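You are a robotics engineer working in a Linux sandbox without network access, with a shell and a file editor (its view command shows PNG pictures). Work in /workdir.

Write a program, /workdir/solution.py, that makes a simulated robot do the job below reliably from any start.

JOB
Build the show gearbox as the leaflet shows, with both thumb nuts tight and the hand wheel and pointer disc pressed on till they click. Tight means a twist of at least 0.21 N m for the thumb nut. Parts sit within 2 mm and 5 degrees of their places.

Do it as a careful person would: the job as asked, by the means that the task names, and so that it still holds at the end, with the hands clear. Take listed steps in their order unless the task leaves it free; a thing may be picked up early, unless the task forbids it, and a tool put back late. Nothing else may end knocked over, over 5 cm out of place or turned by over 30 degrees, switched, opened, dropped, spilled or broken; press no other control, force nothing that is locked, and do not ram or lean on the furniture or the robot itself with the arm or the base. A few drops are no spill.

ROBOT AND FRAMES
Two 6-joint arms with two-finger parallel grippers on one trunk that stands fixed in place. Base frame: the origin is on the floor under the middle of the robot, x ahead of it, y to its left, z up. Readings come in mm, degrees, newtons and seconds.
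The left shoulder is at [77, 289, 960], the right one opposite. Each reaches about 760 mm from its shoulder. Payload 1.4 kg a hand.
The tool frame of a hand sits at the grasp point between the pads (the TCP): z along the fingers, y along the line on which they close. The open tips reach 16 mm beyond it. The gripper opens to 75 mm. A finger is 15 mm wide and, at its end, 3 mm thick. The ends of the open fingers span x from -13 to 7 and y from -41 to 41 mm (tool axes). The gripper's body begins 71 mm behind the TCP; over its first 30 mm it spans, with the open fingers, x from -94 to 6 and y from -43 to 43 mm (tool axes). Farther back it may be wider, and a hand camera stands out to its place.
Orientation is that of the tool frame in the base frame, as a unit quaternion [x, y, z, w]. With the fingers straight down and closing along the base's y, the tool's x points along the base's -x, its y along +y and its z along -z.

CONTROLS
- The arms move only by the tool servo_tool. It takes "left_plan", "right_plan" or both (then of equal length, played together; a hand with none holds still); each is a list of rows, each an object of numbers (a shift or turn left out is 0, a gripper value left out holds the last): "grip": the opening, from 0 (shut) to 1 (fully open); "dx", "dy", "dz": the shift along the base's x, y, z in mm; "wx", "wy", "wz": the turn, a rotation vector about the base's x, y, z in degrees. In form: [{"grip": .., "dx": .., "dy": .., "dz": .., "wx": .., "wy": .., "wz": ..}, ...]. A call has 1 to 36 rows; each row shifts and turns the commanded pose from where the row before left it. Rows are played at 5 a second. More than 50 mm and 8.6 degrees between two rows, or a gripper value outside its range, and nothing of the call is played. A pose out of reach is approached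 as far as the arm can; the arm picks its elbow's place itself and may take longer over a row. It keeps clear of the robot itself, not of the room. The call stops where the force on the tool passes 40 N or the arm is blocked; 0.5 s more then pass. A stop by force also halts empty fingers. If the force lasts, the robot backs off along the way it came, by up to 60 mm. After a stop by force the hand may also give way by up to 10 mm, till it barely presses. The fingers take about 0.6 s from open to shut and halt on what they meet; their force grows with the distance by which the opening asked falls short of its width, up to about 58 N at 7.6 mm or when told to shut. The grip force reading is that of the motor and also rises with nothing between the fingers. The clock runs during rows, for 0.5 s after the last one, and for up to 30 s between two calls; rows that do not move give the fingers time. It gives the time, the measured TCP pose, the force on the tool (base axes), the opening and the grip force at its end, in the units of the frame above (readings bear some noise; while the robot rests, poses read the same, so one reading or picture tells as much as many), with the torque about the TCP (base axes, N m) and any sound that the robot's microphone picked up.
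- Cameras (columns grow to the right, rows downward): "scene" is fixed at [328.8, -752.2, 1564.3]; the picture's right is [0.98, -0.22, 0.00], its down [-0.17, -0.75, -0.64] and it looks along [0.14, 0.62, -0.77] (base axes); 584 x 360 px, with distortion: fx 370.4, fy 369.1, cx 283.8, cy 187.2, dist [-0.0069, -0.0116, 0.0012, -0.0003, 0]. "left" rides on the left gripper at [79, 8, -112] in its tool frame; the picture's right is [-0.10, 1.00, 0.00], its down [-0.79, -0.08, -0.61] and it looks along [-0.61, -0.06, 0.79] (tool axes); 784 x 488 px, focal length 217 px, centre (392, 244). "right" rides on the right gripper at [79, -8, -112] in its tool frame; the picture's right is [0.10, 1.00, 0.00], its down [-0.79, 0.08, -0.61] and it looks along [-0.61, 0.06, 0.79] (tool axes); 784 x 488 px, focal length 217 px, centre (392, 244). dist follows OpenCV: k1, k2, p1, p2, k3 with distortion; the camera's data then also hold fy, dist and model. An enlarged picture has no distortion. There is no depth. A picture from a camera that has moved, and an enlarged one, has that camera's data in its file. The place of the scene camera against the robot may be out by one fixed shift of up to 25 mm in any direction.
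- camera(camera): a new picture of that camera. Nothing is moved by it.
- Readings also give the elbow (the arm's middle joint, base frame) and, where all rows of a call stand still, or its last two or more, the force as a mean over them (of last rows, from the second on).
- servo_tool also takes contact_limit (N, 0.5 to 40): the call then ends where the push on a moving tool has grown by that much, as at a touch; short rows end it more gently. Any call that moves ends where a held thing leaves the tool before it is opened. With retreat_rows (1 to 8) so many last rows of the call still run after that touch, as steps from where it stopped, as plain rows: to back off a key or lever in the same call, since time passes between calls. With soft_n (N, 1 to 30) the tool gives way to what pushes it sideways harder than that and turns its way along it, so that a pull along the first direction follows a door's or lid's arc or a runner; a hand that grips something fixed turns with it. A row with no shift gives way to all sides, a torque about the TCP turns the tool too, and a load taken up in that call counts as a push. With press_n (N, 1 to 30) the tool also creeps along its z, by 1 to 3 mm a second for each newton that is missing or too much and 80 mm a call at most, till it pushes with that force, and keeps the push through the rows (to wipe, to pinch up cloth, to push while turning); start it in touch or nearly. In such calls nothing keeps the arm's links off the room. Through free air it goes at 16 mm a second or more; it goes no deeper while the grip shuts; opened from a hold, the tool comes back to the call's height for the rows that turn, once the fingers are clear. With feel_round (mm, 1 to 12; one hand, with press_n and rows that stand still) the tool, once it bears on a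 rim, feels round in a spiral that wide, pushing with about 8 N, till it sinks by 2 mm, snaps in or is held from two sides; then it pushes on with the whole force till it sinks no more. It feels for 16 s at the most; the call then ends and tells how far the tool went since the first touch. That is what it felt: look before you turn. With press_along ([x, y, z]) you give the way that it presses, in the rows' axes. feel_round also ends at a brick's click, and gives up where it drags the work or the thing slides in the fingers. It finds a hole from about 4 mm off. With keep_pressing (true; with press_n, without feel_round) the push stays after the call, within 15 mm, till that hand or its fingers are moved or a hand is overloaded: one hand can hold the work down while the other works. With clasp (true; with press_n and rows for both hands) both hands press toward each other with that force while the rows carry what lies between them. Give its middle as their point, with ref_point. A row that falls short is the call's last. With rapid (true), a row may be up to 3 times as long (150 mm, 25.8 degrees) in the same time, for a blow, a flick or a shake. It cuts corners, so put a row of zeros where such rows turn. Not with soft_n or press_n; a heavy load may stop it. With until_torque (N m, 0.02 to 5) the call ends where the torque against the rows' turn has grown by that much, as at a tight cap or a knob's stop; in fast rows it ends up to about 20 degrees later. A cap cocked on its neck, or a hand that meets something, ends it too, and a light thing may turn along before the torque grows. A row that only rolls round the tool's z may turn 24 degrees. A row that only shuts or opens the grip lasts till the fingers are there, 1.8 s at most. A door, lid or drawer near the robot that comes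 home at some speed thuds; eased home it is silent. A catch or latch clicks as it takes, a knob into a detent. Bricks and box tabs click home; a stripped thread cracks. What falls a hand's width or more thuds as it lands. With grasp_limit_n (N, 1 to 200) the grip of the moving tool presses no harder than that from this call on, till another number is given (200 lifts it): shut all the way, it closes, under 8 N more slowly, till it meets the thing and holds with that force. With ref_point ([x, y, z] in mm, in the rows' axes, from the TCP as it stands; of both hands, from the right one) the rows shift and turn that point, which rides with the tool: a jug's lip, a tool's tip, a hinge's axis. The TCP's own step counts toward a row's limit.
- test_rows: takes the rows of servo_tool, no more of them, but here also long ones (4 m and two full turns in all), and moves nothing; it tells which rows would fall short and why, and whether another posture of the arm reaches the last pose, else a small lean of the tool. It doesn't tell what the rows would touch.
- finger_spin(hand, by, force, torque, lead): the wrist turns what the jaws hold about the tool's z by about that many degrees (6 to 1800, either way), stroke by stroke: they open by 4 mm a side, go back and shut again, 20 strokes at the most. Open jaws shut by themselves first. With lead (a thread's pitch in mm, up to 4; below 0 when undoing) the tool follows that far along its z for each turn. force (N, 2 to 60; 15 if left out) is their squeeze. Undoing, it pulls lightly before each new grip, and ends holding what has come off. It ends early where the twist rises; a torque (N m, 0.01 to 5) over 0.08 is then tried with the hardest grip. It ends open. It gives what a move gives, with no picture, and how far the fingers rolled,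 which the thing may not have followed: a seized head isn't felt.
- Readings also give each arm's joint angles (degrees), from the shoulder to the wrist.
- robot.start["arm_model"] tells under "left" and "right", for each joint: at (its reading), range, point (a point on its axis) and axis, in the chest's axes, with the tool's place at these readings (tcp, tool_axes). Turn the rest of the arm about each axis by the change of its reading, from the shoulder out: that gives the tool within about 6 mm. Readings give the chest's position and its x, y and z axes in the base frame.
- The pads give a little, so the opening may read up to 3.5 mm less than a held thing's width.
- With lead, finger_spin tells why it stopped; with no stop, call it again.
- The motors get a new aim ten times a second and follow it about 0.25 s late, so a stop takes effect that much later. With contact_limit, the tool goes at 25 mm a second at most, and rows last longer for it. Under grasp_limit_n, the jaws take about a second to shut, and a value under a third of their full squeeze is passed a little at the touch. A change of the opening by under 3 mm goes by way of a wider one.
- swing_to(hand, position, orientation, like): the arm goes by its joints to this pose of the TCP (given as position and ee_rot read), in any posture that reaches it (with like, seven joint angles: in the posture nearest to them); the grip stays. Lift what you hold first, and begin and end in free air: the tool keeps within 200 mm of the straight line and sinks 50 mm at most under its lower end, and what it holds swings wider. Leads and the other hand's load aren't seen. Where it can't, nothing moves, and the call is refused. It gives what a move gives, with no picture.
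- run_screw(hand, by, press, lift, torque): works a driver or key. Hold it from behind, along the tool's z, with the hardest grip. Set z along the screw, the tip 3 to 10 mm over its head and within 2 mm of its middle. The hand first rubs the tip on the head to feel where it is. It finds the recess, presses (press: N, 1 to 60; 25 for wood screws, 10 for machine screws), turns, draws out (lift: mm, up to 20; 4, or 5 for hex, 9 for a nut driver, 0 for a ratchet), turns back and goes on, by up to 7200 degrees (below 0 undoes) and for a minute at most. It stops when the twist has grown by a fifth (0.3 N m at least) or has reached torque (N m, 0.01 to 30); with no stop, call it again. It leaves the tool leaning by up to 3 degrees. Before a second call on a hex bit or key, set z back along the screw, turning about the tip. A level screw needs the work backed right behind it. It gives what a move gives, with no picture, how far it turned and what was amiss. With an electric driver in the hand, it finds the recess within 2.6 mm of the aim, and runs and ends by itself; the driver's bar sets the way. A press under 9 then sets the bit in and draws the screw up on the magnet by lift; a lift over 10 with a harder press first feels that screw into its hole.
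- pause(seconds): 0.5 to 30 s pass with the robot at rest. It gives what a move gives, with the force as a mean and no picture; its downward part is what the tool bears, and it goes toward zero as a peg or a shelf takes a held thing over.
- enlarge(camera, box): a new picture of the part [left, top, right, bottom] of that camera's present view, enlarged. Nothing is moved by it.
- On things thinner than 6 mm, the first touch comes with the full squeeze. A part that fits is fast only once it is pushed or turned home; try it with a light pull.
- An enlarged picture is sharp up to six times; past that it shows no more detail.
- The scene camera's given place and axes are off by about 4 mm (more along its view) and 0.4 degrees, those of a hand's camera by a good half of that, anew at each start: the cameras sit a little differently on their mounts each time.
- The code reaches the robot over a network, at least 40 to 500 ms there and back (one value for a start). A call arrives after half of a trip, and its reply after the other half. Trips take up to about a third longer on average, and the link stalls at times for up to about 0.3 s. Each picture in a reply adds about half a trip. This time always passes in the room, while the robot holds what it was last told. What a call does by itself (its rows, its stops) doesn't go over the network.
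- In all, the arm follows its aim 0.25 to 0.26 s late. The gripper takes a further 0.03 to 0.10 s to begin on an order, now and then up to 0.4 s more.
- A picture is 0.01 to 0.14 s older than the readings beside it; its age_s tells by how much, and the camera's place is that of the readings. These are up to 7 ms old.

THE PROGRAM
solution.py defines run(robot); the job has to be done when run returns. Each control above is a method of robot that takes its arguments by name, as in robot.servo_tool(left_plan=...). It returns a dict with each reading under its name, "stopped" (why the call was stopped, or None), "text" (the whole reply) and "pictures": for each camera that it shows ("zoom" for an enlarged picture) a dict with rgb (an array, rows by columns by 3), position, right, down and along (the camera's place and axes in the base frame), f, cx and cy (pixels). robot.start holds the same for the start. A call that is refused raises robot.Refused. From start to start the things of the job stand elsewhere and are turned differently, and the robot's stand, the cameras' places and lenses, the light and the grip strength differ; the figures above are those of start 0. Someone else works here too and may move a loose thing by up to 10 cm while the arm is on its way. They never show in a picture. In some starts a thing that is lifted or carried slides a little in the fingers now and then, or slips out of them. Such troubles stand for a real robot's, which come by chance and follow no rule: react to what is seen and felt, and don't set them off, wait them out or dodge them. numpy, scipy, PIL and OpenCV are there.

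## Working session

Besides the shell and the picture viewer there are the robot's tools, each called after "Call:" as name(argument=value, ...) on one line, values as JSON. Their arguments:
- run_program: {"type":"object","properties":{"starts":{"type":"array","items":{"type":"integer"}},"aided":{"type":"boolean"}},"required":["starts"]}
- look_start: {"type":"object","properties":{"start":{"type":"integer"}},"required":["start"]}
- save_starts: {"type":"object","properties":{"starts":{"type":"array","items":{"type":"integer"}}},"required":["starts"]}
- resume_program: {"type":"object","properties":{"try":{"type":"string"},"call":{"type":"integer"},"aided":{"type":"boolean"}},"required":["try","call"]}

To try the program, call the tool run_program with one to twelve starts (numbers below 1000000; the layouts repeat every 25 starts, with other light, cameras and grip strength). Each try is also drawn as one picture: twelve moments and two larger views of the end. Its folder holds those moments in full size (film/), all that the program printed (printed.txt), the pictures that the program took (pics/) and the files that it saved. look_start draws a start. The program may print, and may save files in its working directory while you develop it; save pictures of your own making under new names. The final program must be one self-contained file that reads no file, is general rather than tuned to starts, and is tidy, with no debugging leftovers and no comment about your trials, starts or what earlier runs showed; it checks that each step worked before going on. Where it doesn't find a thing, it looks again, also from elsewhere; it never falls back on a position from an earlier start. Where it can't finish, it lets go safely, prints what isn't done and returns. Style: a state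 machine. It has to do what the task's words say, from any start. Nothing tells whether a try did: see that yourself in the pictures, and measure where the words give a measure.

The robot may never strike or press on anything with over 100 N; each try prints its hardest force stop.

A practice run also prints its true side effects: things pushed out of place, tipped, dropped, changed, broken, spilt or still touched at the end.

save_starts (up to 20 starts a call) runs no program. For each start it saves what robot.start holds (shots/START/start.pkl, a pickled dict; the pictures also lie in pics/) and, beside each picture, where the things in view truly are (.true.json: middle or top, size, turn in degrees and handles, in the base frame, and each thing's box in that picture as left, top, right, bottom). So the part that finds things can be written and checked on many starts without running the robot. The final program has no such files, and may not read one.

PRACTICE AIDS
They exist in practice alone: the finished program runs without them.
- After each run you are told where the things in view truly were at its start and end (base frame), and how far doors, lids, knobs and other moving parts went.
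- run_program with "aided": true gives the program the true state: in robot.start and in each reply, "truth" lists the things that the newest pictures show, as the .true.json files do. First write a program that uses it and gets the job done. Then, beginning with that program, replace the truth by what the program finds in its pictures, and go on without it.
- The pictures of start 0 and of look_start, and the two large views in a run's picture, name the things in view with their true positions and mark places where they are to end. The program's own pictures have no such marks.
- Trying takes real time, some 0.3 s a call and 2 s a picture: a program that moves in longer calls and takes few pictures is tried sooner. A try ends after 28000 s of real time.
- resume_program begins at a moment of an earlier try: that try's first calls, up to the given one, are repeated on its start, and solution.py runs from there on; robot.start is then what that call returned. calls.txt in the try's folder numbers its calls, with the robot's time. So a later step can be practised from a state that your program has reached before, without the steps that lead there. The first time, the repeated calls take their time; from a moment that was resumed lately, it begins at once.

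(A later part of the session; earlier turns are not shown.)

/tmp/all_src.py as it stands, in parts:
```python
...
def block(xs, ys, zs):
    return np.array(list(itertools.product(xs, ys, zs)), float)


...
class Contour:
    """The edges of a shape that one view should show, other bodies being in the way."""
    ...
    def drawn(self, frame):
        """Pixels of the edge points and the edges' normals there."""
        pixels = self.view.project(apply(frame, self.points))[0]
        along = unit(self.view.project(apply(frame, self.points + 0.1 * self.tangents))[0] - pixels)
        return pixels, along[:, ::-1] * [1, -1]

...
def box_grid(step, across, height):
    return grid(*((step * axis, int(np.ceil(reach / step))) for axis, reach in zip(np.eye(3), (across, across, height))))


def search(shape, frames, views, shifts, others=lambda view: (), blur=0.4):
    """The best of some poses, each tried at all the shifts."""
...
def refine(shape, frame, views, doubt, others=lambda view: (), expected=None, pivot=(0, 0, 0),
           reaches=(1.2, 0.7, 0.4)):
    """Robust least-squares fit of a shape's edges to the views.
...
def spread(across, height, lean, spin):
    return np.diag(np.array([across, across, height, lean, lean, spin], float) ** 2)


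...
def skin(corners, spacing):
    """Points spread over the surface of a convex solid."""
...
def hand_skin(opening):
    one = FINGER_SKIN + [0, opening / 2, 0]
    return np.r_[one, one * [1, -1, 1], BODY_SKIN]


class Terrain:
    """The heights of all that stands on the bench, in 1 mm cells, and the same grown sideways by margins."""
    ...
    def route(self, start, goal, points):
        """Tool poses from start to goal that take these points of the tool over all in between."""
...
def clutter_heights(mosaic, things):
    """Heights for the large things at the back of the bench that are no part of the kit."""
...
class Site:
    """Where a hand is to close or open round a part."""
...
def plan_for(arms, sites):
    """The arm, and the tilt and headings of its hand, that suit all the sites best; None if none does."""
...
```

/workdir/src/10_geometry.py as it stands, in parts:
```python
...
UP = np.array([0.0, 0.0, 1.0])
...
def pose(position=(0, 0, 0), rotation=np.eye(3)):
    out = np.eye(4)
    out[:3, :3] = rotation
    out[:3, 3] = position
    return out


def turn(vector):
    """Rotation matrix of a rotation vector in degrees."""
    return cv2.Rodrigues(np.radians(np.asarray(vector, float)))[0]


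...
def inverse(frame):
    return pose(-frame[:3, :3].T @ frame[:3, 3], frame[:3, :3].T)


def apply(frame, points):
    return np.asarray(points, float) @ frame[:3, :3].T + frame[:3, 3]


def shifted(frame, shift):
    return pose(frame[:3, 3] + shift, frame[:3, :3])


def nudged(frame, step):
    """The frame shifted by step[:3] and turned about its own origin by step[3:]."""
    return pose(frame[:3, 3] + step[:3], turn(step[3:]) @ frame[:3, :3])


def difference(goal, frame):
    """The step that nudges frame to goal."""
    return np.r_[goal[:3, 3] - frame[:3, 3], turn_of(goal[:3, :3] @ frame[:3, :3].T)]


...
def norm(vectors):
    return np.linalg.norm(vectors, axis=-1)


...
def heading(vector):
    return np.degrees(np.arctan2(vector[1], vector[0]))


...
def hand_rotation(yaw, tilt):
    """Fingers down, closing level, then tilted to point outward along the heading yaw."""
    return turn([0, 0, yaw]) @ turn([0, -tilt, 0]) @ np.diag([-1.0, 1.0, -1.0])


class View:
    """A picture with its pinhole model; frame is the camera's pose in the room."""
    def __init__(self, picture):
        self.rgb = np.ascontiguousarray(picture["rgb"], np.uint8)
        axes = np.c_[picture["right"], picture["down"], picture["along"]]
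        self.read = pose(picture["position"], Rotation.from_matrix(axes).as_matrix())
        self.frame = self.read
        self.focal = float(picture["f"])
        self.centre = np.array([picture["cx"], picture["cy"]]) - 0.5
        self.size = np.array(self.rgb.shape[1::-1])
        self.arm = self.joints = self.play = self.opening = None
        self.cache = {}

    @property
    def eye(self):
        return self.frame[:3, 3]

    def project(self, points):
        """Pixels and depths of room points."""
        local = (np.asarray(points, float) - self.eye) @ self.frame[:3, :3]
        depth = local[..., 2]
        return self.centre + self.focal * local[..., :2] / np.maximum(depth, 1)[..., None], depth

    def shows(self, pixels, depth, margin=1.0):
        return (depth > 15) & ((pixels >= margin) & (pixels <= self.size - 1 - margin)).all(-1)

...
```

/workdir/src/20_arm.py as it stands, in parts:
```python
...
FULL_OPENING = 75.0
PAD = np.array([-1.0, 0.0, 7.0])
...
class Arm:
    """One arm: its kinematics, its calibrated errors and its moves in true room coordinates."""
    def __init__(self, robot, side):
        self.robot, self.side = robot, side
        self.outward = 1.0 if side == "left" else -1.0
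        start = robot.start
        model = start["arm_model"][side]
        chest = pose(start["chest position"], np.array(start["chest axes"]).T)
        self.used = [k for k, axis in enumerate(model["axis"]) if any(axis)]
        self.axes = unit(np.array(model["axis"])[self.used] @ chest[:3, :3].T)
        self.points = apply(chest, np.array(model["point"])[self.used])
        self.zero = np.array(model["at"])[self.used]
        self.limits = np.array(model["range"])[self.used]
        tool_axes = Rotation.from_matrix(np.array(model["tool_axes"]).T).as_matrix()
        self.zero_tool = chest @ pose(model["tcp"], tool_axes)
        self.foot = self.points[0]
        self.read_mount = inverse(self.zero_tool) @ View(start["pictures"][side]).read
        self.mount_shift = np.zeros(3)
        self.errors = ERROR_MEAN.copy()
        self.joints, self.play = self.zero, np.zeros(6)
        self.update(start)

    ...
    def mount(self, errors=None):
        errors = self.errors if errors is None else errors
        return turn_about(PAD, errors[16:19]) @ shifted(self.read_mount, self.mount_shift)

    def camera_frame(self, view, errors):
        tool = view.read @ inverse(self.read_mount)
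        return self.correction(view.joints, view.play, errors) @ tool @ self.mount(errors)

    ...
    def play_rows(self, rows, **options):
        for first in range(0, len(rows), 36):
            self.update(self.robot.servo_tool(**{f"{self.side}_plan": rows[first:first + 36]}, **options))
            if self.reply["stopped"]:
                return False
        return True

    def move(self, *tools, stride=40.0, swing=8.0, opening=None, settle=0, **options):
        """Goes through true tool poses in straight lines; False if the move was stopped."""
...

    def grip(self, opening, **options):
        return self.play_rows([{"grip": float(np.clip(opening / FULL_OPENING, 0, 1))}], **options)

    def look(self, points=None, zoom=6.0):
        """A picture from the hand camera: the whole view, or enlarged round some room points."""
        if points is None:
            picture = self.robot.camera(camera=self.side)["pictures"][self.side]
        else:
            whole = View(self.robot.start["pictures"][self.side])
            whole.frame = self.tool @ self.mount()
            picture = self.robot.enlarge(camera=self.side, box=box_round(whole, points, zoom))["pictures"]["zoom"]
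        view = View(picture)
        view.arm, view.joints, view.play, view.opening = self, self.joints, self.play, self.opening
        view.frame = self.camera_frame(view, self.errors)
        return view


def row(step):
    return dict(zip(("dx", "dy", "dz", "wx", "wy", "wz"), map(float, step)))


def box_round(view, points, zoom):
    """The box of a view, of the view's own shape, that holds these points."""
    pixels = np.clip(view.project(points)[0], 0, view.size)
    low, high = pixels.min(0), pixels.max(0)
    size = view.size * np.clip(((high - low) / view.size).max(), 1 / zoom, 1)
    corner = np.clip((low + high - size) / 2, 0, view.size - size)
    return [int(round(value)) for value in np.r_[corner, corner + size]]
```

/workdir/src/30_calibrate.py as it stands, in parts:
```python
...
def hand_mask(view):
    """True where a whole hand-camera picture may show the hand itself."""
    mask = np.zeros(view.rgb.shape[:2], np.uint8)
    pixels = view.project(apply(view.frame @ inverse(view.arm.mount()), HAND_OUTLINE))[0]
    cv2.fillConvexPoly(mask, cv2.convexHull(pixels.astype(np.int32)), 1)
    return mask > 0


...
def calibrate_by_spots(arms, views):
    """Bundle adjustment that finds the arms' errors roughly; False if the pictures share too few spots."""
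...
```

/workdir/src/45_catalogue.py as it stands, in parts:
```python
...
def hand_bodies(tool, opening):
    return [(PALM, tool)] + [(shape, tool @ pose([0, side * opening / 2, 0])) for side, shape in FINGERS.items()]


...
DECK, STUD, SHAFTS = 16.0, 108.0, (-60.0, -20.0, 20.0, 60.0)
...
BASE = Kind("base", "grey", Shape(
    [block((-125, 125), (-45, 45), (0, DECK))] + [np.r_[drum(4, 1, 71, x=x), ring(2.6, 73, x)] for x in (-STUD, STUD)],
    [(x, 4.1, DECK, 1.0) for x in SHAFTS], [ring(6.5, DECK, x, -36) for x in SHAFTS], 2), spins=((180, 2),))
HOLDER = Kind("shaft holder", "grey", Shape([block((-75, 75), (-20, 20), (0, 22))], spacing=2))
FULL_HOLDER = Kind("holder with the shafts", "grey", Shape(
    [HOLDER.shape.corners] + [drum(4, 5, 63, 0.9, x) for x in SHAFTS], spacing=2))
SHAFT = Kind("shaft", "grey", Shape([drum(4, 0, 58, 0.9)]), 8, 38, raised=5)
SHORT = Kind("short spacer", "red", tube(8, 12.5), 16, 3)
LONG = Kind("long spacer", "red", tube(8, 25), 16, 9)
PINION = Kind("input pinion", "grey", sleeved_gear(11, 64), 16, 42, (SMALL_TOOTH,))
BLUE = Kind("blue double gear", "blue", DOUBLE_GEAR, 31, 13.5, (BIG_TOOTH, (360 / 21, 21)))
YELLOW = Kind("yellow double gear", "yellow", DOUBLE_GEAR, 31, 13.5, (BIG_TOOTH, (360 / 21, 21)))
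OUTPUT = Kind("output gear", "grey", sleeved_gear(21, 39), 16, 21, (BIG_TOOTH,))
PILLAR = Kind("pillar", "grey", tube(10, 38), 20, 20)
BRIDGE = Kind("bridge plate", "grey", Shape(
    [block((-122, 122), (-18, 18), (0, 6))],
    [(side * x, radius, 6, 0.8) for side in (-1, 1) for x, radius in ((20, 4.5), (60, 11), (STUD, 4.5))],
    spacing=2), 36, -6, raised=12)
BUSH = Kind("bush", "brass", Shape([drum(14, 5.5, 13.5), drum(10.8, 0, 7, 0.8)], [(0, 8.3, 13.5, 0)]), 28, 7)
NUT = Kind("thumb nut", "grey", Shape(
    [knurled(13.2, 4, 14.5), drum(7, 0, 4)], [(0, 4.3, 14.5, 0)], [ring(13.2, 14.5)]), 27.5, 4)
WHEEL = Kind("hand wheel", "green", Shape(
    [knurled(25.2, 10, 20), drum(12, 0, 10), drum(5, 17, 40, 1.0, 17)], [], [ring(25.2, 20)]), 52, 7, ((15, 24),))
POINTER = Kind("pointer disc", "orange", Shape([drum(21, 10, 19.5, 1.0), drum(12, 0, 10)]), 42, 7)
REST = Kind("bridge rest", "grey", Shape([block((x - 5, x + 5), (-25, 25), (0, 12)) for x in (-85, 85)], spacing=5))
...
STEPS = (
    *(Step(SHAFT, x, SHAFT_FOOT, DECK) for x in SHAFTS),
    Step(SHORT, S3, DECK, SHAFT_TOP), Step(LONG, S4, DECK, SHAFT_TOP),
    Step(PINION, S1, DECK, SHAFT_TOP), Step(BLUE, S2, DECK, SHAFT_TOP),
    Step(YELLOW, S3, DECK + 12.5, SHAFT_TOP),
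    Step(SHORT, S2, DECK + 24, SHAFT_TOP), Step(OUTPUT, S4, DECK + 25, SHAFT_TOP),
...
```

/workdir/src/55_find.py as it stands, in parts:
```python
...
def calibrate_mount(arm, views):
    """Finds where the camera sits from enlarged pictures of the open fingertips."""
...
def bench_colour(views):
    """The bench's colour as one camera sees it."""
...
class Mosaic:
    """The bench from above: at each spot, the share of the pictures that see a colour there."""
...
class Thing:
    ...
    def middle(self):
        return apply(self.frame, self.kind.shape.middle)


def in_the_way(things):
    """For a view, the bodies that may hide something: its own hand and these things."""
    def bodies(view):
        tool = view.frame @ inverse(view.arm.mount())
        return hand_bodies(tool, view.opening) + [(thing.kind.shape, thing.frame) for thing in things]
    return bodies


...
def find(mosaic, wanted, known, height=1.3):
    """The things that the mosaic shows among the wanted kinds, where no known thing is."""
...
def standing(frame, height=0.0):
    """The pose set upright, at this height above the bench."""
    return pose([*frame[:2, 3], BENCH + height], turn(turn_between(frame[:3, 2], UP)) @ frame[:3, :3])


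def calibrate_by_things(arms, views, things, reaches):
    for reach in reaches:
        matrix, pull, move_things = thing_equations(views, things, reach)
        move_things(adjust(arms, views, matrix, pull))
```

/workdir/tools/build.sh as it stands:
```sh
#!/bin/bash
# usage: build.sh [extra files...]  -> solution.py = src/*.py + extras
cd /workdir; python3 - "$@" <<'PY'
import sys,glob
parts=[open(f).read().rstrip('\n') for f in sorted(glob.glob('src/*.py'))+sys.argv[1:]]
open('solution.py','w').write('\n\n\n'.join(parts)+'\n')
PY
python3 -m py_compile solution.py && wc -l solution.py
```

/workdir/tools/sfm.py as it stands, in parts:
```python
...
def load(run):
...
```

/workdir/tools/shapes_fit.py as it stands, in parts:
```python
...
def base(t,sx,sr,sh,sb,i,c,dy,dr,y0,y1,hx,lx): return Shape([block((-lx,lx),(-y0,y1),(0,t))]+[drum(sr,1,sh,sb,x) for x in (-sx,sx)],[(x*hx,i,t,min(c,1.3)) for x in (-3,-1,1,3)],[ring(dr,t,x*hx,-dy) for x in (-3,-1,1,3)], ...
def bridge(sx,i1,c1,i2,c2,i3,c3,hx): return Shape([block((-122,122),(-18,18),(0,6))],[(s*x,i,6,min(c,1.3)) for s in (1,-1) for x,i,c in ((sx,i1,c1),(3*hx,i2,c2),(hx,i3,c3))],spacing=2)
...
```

```bash
cd /workdir && python3 - <<'EOF'
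p='/workdir/src/20_arm.py'; s=open(p).read()
s=s.replace('''        self.read_mount = inverse(self.zero_tool) @ View(start["pictures"][side]).read
''','''        self.lens = View(start["pictures"][side])
        self.read_mount = inverse(self.zero_tool) @ self.lens.read
''')
s=s.replace('''            whole = View(self.robot.start["pictures"][self.side])
            whole.frame = self.tool @ self.mount()
            picture = self.robot.enlarge(camera=self.side, box=box_round(whole, points, zoom))["pictures"]["zoom"]
''','''            self.lens.frame = self.tool @ self.mount()
            picture = self.robot.enlarge(camera=self.side, box=box_round(self.lens, points, zoom))["pictures"]["zoom"]
''')
s=s.replace('''        view.frame = self.camera_frame(view, self.errors)
        return view''','''        view.frame, view.read_mount = self.camera_frame(view, self.errors), inverse(self.read) @ view.read
        return view''')
s=s.replace('''    def grip(self''','''    def home_in(self, goal, point, tolerance, tries=8, **options):
        """Comes down onto a tool pose in shrinking steps, each of which corrects a tool point's miss."""
        for _ in range(tries):
            miss = apply(goal, point) - apply(self.tool, point)
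            note("   home", miss, difference(goal, self.tool)[3:], self.force)  # dev
            if norm(miss[:2]) < tolerance and abs(miss[2]) < 1.2:
                break
            if not self.move(shifted(goal, max(-0.5 * miss[2] - 0.7, 0) * UP), stride=12, swing=4, **options):
                return False
        return True

    def grip(self''')
open(p,'w').write(s)
p='/workdir/src/10_geometry.py'; s=open(p).read()
s=s.replace("self.arm = self.joints = self.play = self.opening = None","self.arm = self.joints = self.play = self.opening = self.read_mount = None")
s=s.replace('''    def project(self''','''    @property
    def tool(self):
        return self.frame @ inverse(self.arm.mount())

    def project(self''')
open(p,'w').write(s)
p='/workdir/src/55_find.py'; s=open(p).read()
s=s.replace('''def in_the_way(things):
    """For a view, the bodies that may hide something: its own hand and these things."""
    def bodies(view):
        tool = view.frame @ inverse(view.arm.mount())
        return hand_bodies(tool, view.opening) + [(thing.kind.shape, thing.frame) for thing in things]
    return bodies
''','''def in_the_way(things, hand=()):
    """For a view, the bodies that may hide something: its own hand, these things and another hand."""
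    return lambda view: [*hand_bodies(view.tool, view.opening), *hand,
                         *((thing.kind.shape, thing.frame) for thing in things)]
''')
s=s.replace('''        return apply(self.frame, self.kind.shape.middle)
''','''        return apply(self.frame, self.kind.shape.middle)

    def box(self, margin):
        corners = self.kind.shape.corners
        return apply(self.frame, block(*zip(corners.min(0) - margin, corners.max(0) + margin)))
''')
open(p,'w').write(s)
p='/workdir/src/30_calibrate.py'; s=open(p).read()
s=s.replace("view.frame @ inverse(view.arm.mount())","view.tool")
open(p,'w').write(s)
EOF
cat > src/70_machine.py <<'EOF'
# ---------------------------------------------------------------- the state machine

# Poses of the left hand from which the bench is surveyed: x, y, z, heading and tilt. The right hand mirrors them.
SURVEY = ((300, 470, 930, 20, 0), (430, 450, 895, 5, 18), (330, 400, 900, -45, 8), (480, 320, 915, -10, 15),
          (310, 290, 885, 5, 30), (260, 210, 930, -55, 0), (390, 170, 880, 20, 20), (560, 160, 920, -15, 35),
          (290, 80, 930, 0, 0), (390, 30, 870, -50, 32), (350, -30, 905, -15, 15), (530, -40, 890, -30, 42))
FINGERTIPS = block((-15, 12), (-47, 47), (-25, 24))
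LANDMARKS = [BASE, BRIDGE, SHORT, SHORT, LONG, BUSH, BUSH, POINTER]
PLATES = [BASE, BRIDGE, FULL_HOLDER]
SMALL_PARTS = [OUTPUT, PINION, NUT, NUT, PILLAR, PILLAR, SHORT, SHORT, LONG, BLUE, YELLOW, BUSH, BUSH, WHEEL, POINTER]


class Builder:
    """Each state is a method that does its work, checks it and returns the next state."""

    def __init__(self, robot):
        self.robot = robot
        self.arms = [Arm(robot, side) for side in ("left", "right")]
        self.steps, self.things, self.views = list(STEPS), [], []
        self.base = self.clutter = self.part = self.plan = self.hold = self.terrain = self.seat = None

    @property
    def step(self):
        return self.steps[0]

    @property
    def arm(self):
        return self.plan.arm

    @property
    def idle_arm(self):
        return self.arms[1 - self.arms.index(self.arm)]

    @property
    def others(self):
        return [thing for thing in self.things if thing is not self.part]

    def park(self, arm):
        """Takes an arm aside, to where its camera sees the base past its fingers."""
        place = np.array([270, 440 * arm.outward, 950])
        yaw = heading(self.base.middle - place) + 55 * arm.outward if self.base else 0
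        goal = pose(place, hand_rotation(yaw, 5))
        if norm(difference(goal, arm.tool)) > 15:
            arm.move(shifted(arm.tool, max(920 - arm.tool[2, 3], 0) * UP), goal, settle=2)

    def survey(self):
        for arm in self.arms:
            self.park(arm)
        for arm in self.arms:
            views, fingertips = [], []
            for k, (x, y, z, yaw, tilt) in enumerate(SURVEY):
                arm.move(pose([x, y * arm.outward, z], hand_rotation(yaw * arm.outward, tilt)), settle=2)
                views.append(arm.look())
                if k % 3 == 2:
                    fingertips.append(arm.look(apply(arm.tool, FINGERTIPS)))
            self.park(arm)
            arm.read_mount = nudged(arm.read_mount, np.mean([difference(view.read_mount, arm.read_mount) for view in views], 0))
            calibrate_mount(arm, fingertips)
            arm.bench_colour = bench_colour(views)
            self.views += views
        calibrate_by_spots(self.arms, self.views)
        landmarks = find(Mosaic(self.views, 12), LANDMARKS, [], 9)
        calibrate_by_things(self.arms, self.views, landmarks, (4, 3, 2, 1.2))
        self.things = find(Mosaic(self.views, 17), PLATES, [])
        self.things += find(Mosaic(self.views, 9), SMALL_PARTS, self.things)
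        calibrate_by_things(self.arms, self.views, self.things, (2, 1.2, 0.7, 0.7))
        note("found", *(f"{t.kind.name} {t.frame[:3, 3]} {t.merit:.2f};" for t in self.things))  # dev
        note("errors", *(f"{a.errors} {a.mount_shift}" for a in self.arms))  # dev
        self.clutter = clutter_heights(Mosaic(self.views, 0), self.things)
        self.base, bridge, holder = (next(thing for thing in self.things if thing.kind is kind) for kind in PLATES)
        self.base.placed, holder.kind, self.views = True, HOLDER, []
        self.things += [Thing(SHAFT, standing(holder.frame @ pose([x, 0, 0]), SHAFT.raised)) for x in SHAFTS]
        self.things.append(Thing(REST, standing(bridge.frame)))
        return self.choose

    def site(self, frame, gap, rise):
        kind = self.part.kind
        yaws = (heading(frame[:3, 0]), heading(-frame[:3, 0])) if kind is BRIDGE else ()
        return Site(apply(frame, kind.tips * UP), self.terrain, kind.width + 2 * gap, rise, yaws)

    def choose(self):
        """Picks the part for the next step, and the arm and grasp for it."""
        checkpoint(self)  # dev
        if not self.steps:
            return self.finish
        step, options = self.step, []
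        self.seat = self.base.frame @ pose([step.x, 0, step.seat])
        for self.part in [thing for thing in self.things if thing.kind is step.kind and not thing.placed]:
            self.terrain = Terrain(self.others, self.clutter)
            plan = plan_for(self.arms, [self.site(self.part.frame, 6, 50), self.site(self.seat, 3, step.entry - step.seat + 15)])
            if plan:
                options.append((plan, self.part, self.terrain))
        if not options:
            return self.finish
        self.plan, self.part, self.terrain = min(options, key=lambda option: option[0].cost)
        note("plan", step.kind.name, self.part.frame[:3, 3], self.arm.side, self.plan.tilt, np.array(self.plan.yaws), self.plan.cost)  # dev
        self.park(self.idle_arm)
        return self.approach

    def travel(self, goal, **options):
        points = hand_skin(max(self.arm.opening, options.get("opening", 0)))
        if self.hold is not None:
            points = np.r_[points, apply(self.hold, skin(self.part.kind.shape.corners, 10))]
        return self.arm.move(*self.terrain.route(self.arm.tool, goal, points), stride=32, settle=2, **options)

    def grasp_pose(self):
        return grasp_pose(apply(self.part.frame, self.part.kind.tips * UP), self.plan.yaws[0], self.plan.tilt)

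    def approach(self):
        """Goes over the part and checks that it is still there."""
        part, arm = self.part, self.arm
        rise = part.kind.shape.height - part.kind.tips + 18
        self.travel(shifted(self.grasp_pose(), rise * UP), opening=min(part.kind.width + 30, FULL_OPENING))
        view, hiding = arm.look(part.box(10)), in_the_way(self.others)
        fit = search(part.kind.shape, [part.frame], [view], box_grid(0.5, 4, 0), hiding)
        fit = refine(part.kind.shape, fit.frame, [view], spread(0.7, 0.4, 1.0 if part.kind is SHAFT else 0.2, 3), hiding, part.frame)
        note("hover", difference(fit.frame, part.frame), fit.support)  # dev
        sketch("hover", [view], [(part.kind.shape, fit.frame)], hiding)  # dev
        if fit.support < 0.45:
            return self.finish
        part.frame = fit.frame
        return self.grasp

    def grasp(self):
        part, arm, goal = self.part, self.arm, self.grasp_pose()
        arm.move(shifted(goal, (part.kind.shape.height - part.kind.tips + 4) * UP), stride=8, opening=part.kind.width + 12)
        arm.home_in(goal, PAD, 0.8, contact_limit=15)
        self.hold = inverse(arm.tool) @ part.frame
        arm.grip(0)
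        note("grasp", arm.opening, arm.reply[arm.side + "_grasp_force"], arm.force, difference(inverse(arm.tool) @ part.frame, self.hold))  # dev
        if not -4.5 < arm.opening - part.kind.width < 2:
            return self.finish
        return self.carry

    def tool_for(self, height):
        """The tool pose that holds the part over its place, with its foot at this height in the base's frame."""
        return self.seat @ pose((height - self.step.seat) * UP) @ inverse(self.hold)

    def carry(self):
        arm, part = self.arm, self.part
        spin = heading(part.frame[:3, 0]) + self.plan.yaws[1] - self.plan.yaws[0] - heading(self.seat[:3, 0])
        self.seat = self.seat @ pose(rotation=turn([0, 0, spin]))
        arm.move(shifted(arm.tool, 24 * UP), stride=8)
        note("lifted", arm.opening, arm.force, arm.reply["stopped"])  # dev
        self.travel(self.tool_for(self.step.entry + 16))
        note("carried", arm.opening, arm.force, arm.reply["stopped"])  # dev
        if arm.opening < part.kind.width - 5:
            return self.finish
        return self.align

    def register(self, views, hand=()):
        """The motion that takes these views of one camera to where the base shows that they are."""
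        hiding = in_the_way([thing for thing in self.others if thing is not self.base], hand)
        fit = refine(BASE.shape, self.base.frame, views, spread(0.7, 0.4, 0.08, 0.15), hiding,
                     pivot=[self.step.x, 0, self.step.entry], reaches=(2, 1.2, 0.7, 0.4))
        note("register", views[0].arm.side, apply(fit.frame, [self.step.x, 0, self.step.entry]) - apply(self.base.frame, [self.step.x, 0, self.step.entry]), difference(fit.frame, self.base.frame)[3:], fit.support, np.sqrt(np.diag(fit.doubt)))  # dev
        return self.base.frame @ inverse(fit.frame)

    def align(self):
        """Looks at the held part and the base with both hands' cameras."""
        arm, part, shape = self.arm, self.part, self.part.kind.shape
        part.frame = arm.tool @ self.hold
        whole, close = arm.look(), arm.look(part.box(8))
        across = self.idle_arm.look(np.r_[self.base.box(5), part.box(8)])
        own = self.register([whole, close], [(shape, part.frame)])
        hand = hand_bodies(close.tool, arm.opening)
        across.frame = inverse(own) @ self.register([across], hand + [(shape, part.frame)]) @ across.frame
        hiding = in_the_way(self.others, hand)
        expected = close.tool @ self.hold
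        fit = search(shape, [expected], [close, across], box_grid(0.7, 3, 3), hiding)
        fit = refine(shape, fit.frame, [close, across], spread(1.5, 1.5, 1.0, 4), hiding, expected, part.kind.tips * UP)
        mono = refine(shape, fit.frame, [close], spread(1.5, 1.5, 1.0, 4), hiding, expected, part.kind.tips * UP)  # dev
        note("in hand", difference(fit.frame, expected), fit.support, np.sqrt(np.diag(fit.doubt)), "mono", difference(mono.frame, fit.frame))  # dev
        sketch("hand", [close, across, whole], [(shape, fit.frame), (BASE.shape, inverse(own) @ self.base.frame)], hiding)  # dev
        self.hold = inverse(close.tool) @ fit.frame
        self.seat = inverse(own) @ self.seat
        return self.insert

    def height(self):
        """Height of the held part's foot in the frame of the base."""
        return (inverse(self.seat) @ self.arm.tool @ self.hold)[2, 3] + self.step.seat

    def insert(self):
        arm, step = self.arm, self.step
        arm.home_in(self.tool_for(step.entry + 1.5), self.hold[:3, 3], 0.6, contact_limit=10)
        for _ in range(30):
            height = self.height()
            free = arm.move(self.tool_for(height - (3 if height > step.entry - 6 else 6)), stride=3, contact_limit=10)
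            note("down", (inverse(self.seat) @ arm.tool @ self.hold)[:2, 3], self.height(), arm.force, arm.reply["stopped"], sound(arm.reply))  # dev
            if not free or arm.force[2] > 8:
                break
        if self.height() > step.seat + 6:
            arm.play_rows([row(np.zeros(6))] * 3, press_n=10, feel_round=4, press_along=[0, 0, -1])
            note("felt", (inverse(self.seat) @ arm.tool @ self.hold)[:2, 3], self.height(), arm.reply["text"])  # dev
        if self.height() > step.entry - 5:
            return None
        return self.release

    def release(self):
        arm, part = self.arm, self.part
        arm.move(shifted(arm.tool, 1.5 * UP))
        arm.grip(part.kind.width + 6)
        part.frame, part.placed, self.hold = self.seat, True, None
        arm.move(shifted(arm.tool, (max(self.step.entry - self.step.seat, part.kind.shape.height) - part.kind.tips + 12) * UP), stride=12, settle=2)
        return self.verify

    def verify(self):
        part, hiding = self.part, in_the_way(self.others, hand_bodies(self.arm.tool, self.arm.opening))
        views = [arm.look(part.box(12)) for arm in (self.arm, self.idle_arm)]
        fit = search(part.kind.shape, [part.frame], views, box_grid(0.5, 1.5, 6), hiding)
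        fit = refine(part.kind.shape, fit.frame, views, spread(0.5, 3, 1, 5), hiding, part.frame)
        note("verify", difference(fit.frame, part.frame), fit.support)  # dev
        sketch("verify", views, [(part.kind.shape, fit.frame)], hiding)  # dev
        self.steps.pop(0)
        return self.choose

    def finish(self):
        for arm in self.arms:
            self.park(arm)
EOF
cat > src/90_run.py <<'EOF'
def run(robot):
    builder = Builder(robot)
    state = builder.survey
    while state:
        state = state()
EOF
cat > tools/devrun.py <<'EOF'
# ---- dev harness
import pickle as _pickle, time as _time, os as _os, sys as _sys, types as _types, re as _re
np.set_printoptions(precision=2,suppress=True,linewidth=300)
_D=_types.SimpleNamespace(f=None,n=0,t0=_time.time(),k=0,stop=None,time=0)
def note(*a):
    if _D.f is None: _D.f=open('notes.txt','w')
    print(f'[{_D.n} {_time.time()-_D.t0:.0f}s]',*[round(float(x),2) if isinstance(x,(float,np.floating)) else x for x in a],file=_D.f,flush=True)
def sound(r): return {k:v for k,v in r.items() if not k.startswith(('left','right','chest')) and k not in ('time','text','pictures','stopped','truth')} or ''
class Counter:
    def __init__(s,robot): s.robot=robot; s.start=robot.start; s.Refused=robot.Refused
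    def __getattr__(s,name):
        def f(**k):
            _D.n+=1; r=getattr(s.robot,name)(**k)
            if r.get('stopped') or sound(r): note('  !',name,r.get('stopped'),sound(r))
            if 'truth' in r: _D.truth=r['truth']
            return r
        return f
def _named(): return {**{k.name:k for k in globals().values() if isinstance(k,Kind)},**{n:c for n,c in globals().items() if isinstance(c,type) and c.__module__==Builder.__module__}}
class _P(_pickle.Pickler):
    def persistent_id(s,o):
        if isinstance(o,Kind): return o.name
        if isinstance(o,Counter): return 'robot'
        if isinstance(o,type) and o.__module__==Builder.__module__: return o.__name__
def _load(path,robot=None):
    class U(_pickle.Unpickler):
        def persistent_load(s,i): return robot if i=='robot' else _named()[i]
    return U(open(path,'rb')).load()
def _dump(o,path): _P(open(path,'wb')).dump(o)
class _Stop(BaseException): pass
def checkpoint(b):
    k=len(STEPS)-len(b.steps); note('=== step',k)
    if not _os.path.exists(f'ck{k}.pkl'): _dump((_D.n,b),f'ck{k}.pkl')
    if _D.stop is not None and k>=_D.stop: raise _Stop
def sketch(name,views,items,hiding):
    ims=[]
    for v in views:
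        I=v.rgb.copy()
        for n,(shape,frame) in enumerate(items):
            hid=[h for h in hiding(v) if h[0] is not BASE.shape or shape is not BASE.shape]
            for p in Contour(v,shape,frame,hid,most=400).drawn(frame)[0]: cv2.circle(I,tuple(int(round(a*16)) for a in p),10,[(255,0,255),(0,255,0)][n>0],-1,cv2.LINE_AA,4)
        ims.append(I[::-1,::-1,::-1])
    cv2.imwrite(f'sk{_D.n:04d}_{name}.jpg',np.hstack(ims),[1,88])
    vs=[copy.copy(v) for v in views]
    for v in vs: v.cache={}; v.rgb=None
    _dump((vs,[f for _,f in items],_D.b),f'sk{_D.n:04d}_{name}.pkl') if _D.keep else None
def run(robot):
    robot=Counter(robot); _D.stop=STOP; _D.keep=False
    if RESUME:
        _D.n,b=_load(RESUME,robot); b.steps=list(STEPS[len(STEPS)-len(b.steps):]); state=b.choose
        for k,v in EXTRA.items(): b.__dict__.setdefault(k,v)
    else:
        b=Builder(robot); state=b.survey
    _D.b=b
    try:
        while state:
            note('--',state.__name__); state=state()
    except _Stop: pass
    print('steps done',len(STEPS)-len(b.steps),'real',round(_time.time()-_D.t0),'cpu',round(_time.process_time()))
EOF
cat > tools/mk.sh <<'EOF'
#!/bin/bash
# usage: mk.sh STOP [run step]  : dev build; prints the call number to resume from
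cd /workdir; R=None; [ -n "$2" ] && R="'/workdir/runs/$2/ck$3.pkl'" && grep -m1 "=== step $3\$" runs/$2/notes.txt
printf "STOP=${1:-None}\nRESUME=$R\nEXTRA={}\n" > /tmp/cfg.py; [ -f /tmp/patch.py ] && cat /tmp/patch.py >> /tmp/cfg.py
tools/build.sh tools/devrun.py /tmp/cfg.py
EOF
chmod +x tools/mk.sh; tools/mk.sh 6
```

```text
1466 solution.py
```

Call:
run_program(starts=[2])

```text
start 2: the program ran to its end; ended at 289 s after 200 calls; force stops 1, the hardest at 40 N; side effects: none; picture: runs/011_start2/film.png
truly, at the start (base frame, mm): steel shaft middle [551.0, 242.0, 774.0], turned -94.0 degrees; steel shaft middle [548.0, 202.0, 774.0], turned -94.0 degrees; steel shaft middle [545.0, 162.0, 774.0], turned -94.0 degrees; steel shaft middle [542.0, 122.0, 774.0], turned -94.0 degrees; input pinion middle [479.0, 272.0, 772.0], turned -53.0 degrees; double gear middle [414.0, -501.0, 752.0], turned 120.0 degrees; double gear middle [382.0, 197.0, 752.0], turned 14.0 degrees; output gear middle [402.0, -280.0, 759.0], turned -143.0 degrees; short spacer middle [624.0, 266.0, 746.0], turned -75.0 degrees; short spacer middle [593.0, -106.0, 746.0], turned -24.0 degrees; long spacer middle [540.0, -114.0, 752.0], turned -80.0 degrees; bridge plate middle [315.0, -90.0, 755.0], turned -90.0 degrees; pillar middle [259.0, -86.0, 759.0], turned -123.0 degrees; flanged bush middle [460.0, -364.0, 747.0], turned -67.0 degrees; pillar middle [531.0, -437.0, 759.0], turned -145.0 degrees; flanged bush middle [380.0, -160.0, 747.0], turned 12.0 degrees
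truly, at the end (base frame, mm): steel shaft middle [455.0, -30.0, 774.0], turned -128.0 degrees; steel shaft middle [455.0, -70.0, 774.0], turned -125.0 degrees; steel shaft middle [455.0, -110.0, 774.0], turned -123.0 degrees; steel shaft middle [455.0, -150.0, 774.0], turned -124.0 degrees; input pinion middle [479.0, 272.0, 772.0], turned -53.0 degrees; double gear middle [414.0, -501.0, 752.0], turned 120.0 degrees; double gear middle [382.0, 197.0, 752.0], turned 14.0 degrees; output gear middle [402.0, -280.0, 759.0], turned -143.0 degrees; short spacer middle [624.0, 266.0, 746.0], turned -75.0 degrees; short spacer middle [593.0, -106.0, 746.0], turned -24.0 degrees; long spacer middle [540.0, -114.0, 752.0], turned -80.0 degrees; bridge plate middle [315.0, -90.0, 755.0], turned -90.0 degrees; pillar middle [259.0, -86.0, 759.0], turned -123.0 degrees; flanged bush middle [460.0, -364.0, 747.0], turned -67.0 degrees; pillar middle [531.0, -437.0, 759.0], turned -145.0 degrees; flanged bush middle [380.0, -160.0, 747.0], turned 12.0 degrees
steps done 4 real 478 cpu 73
```

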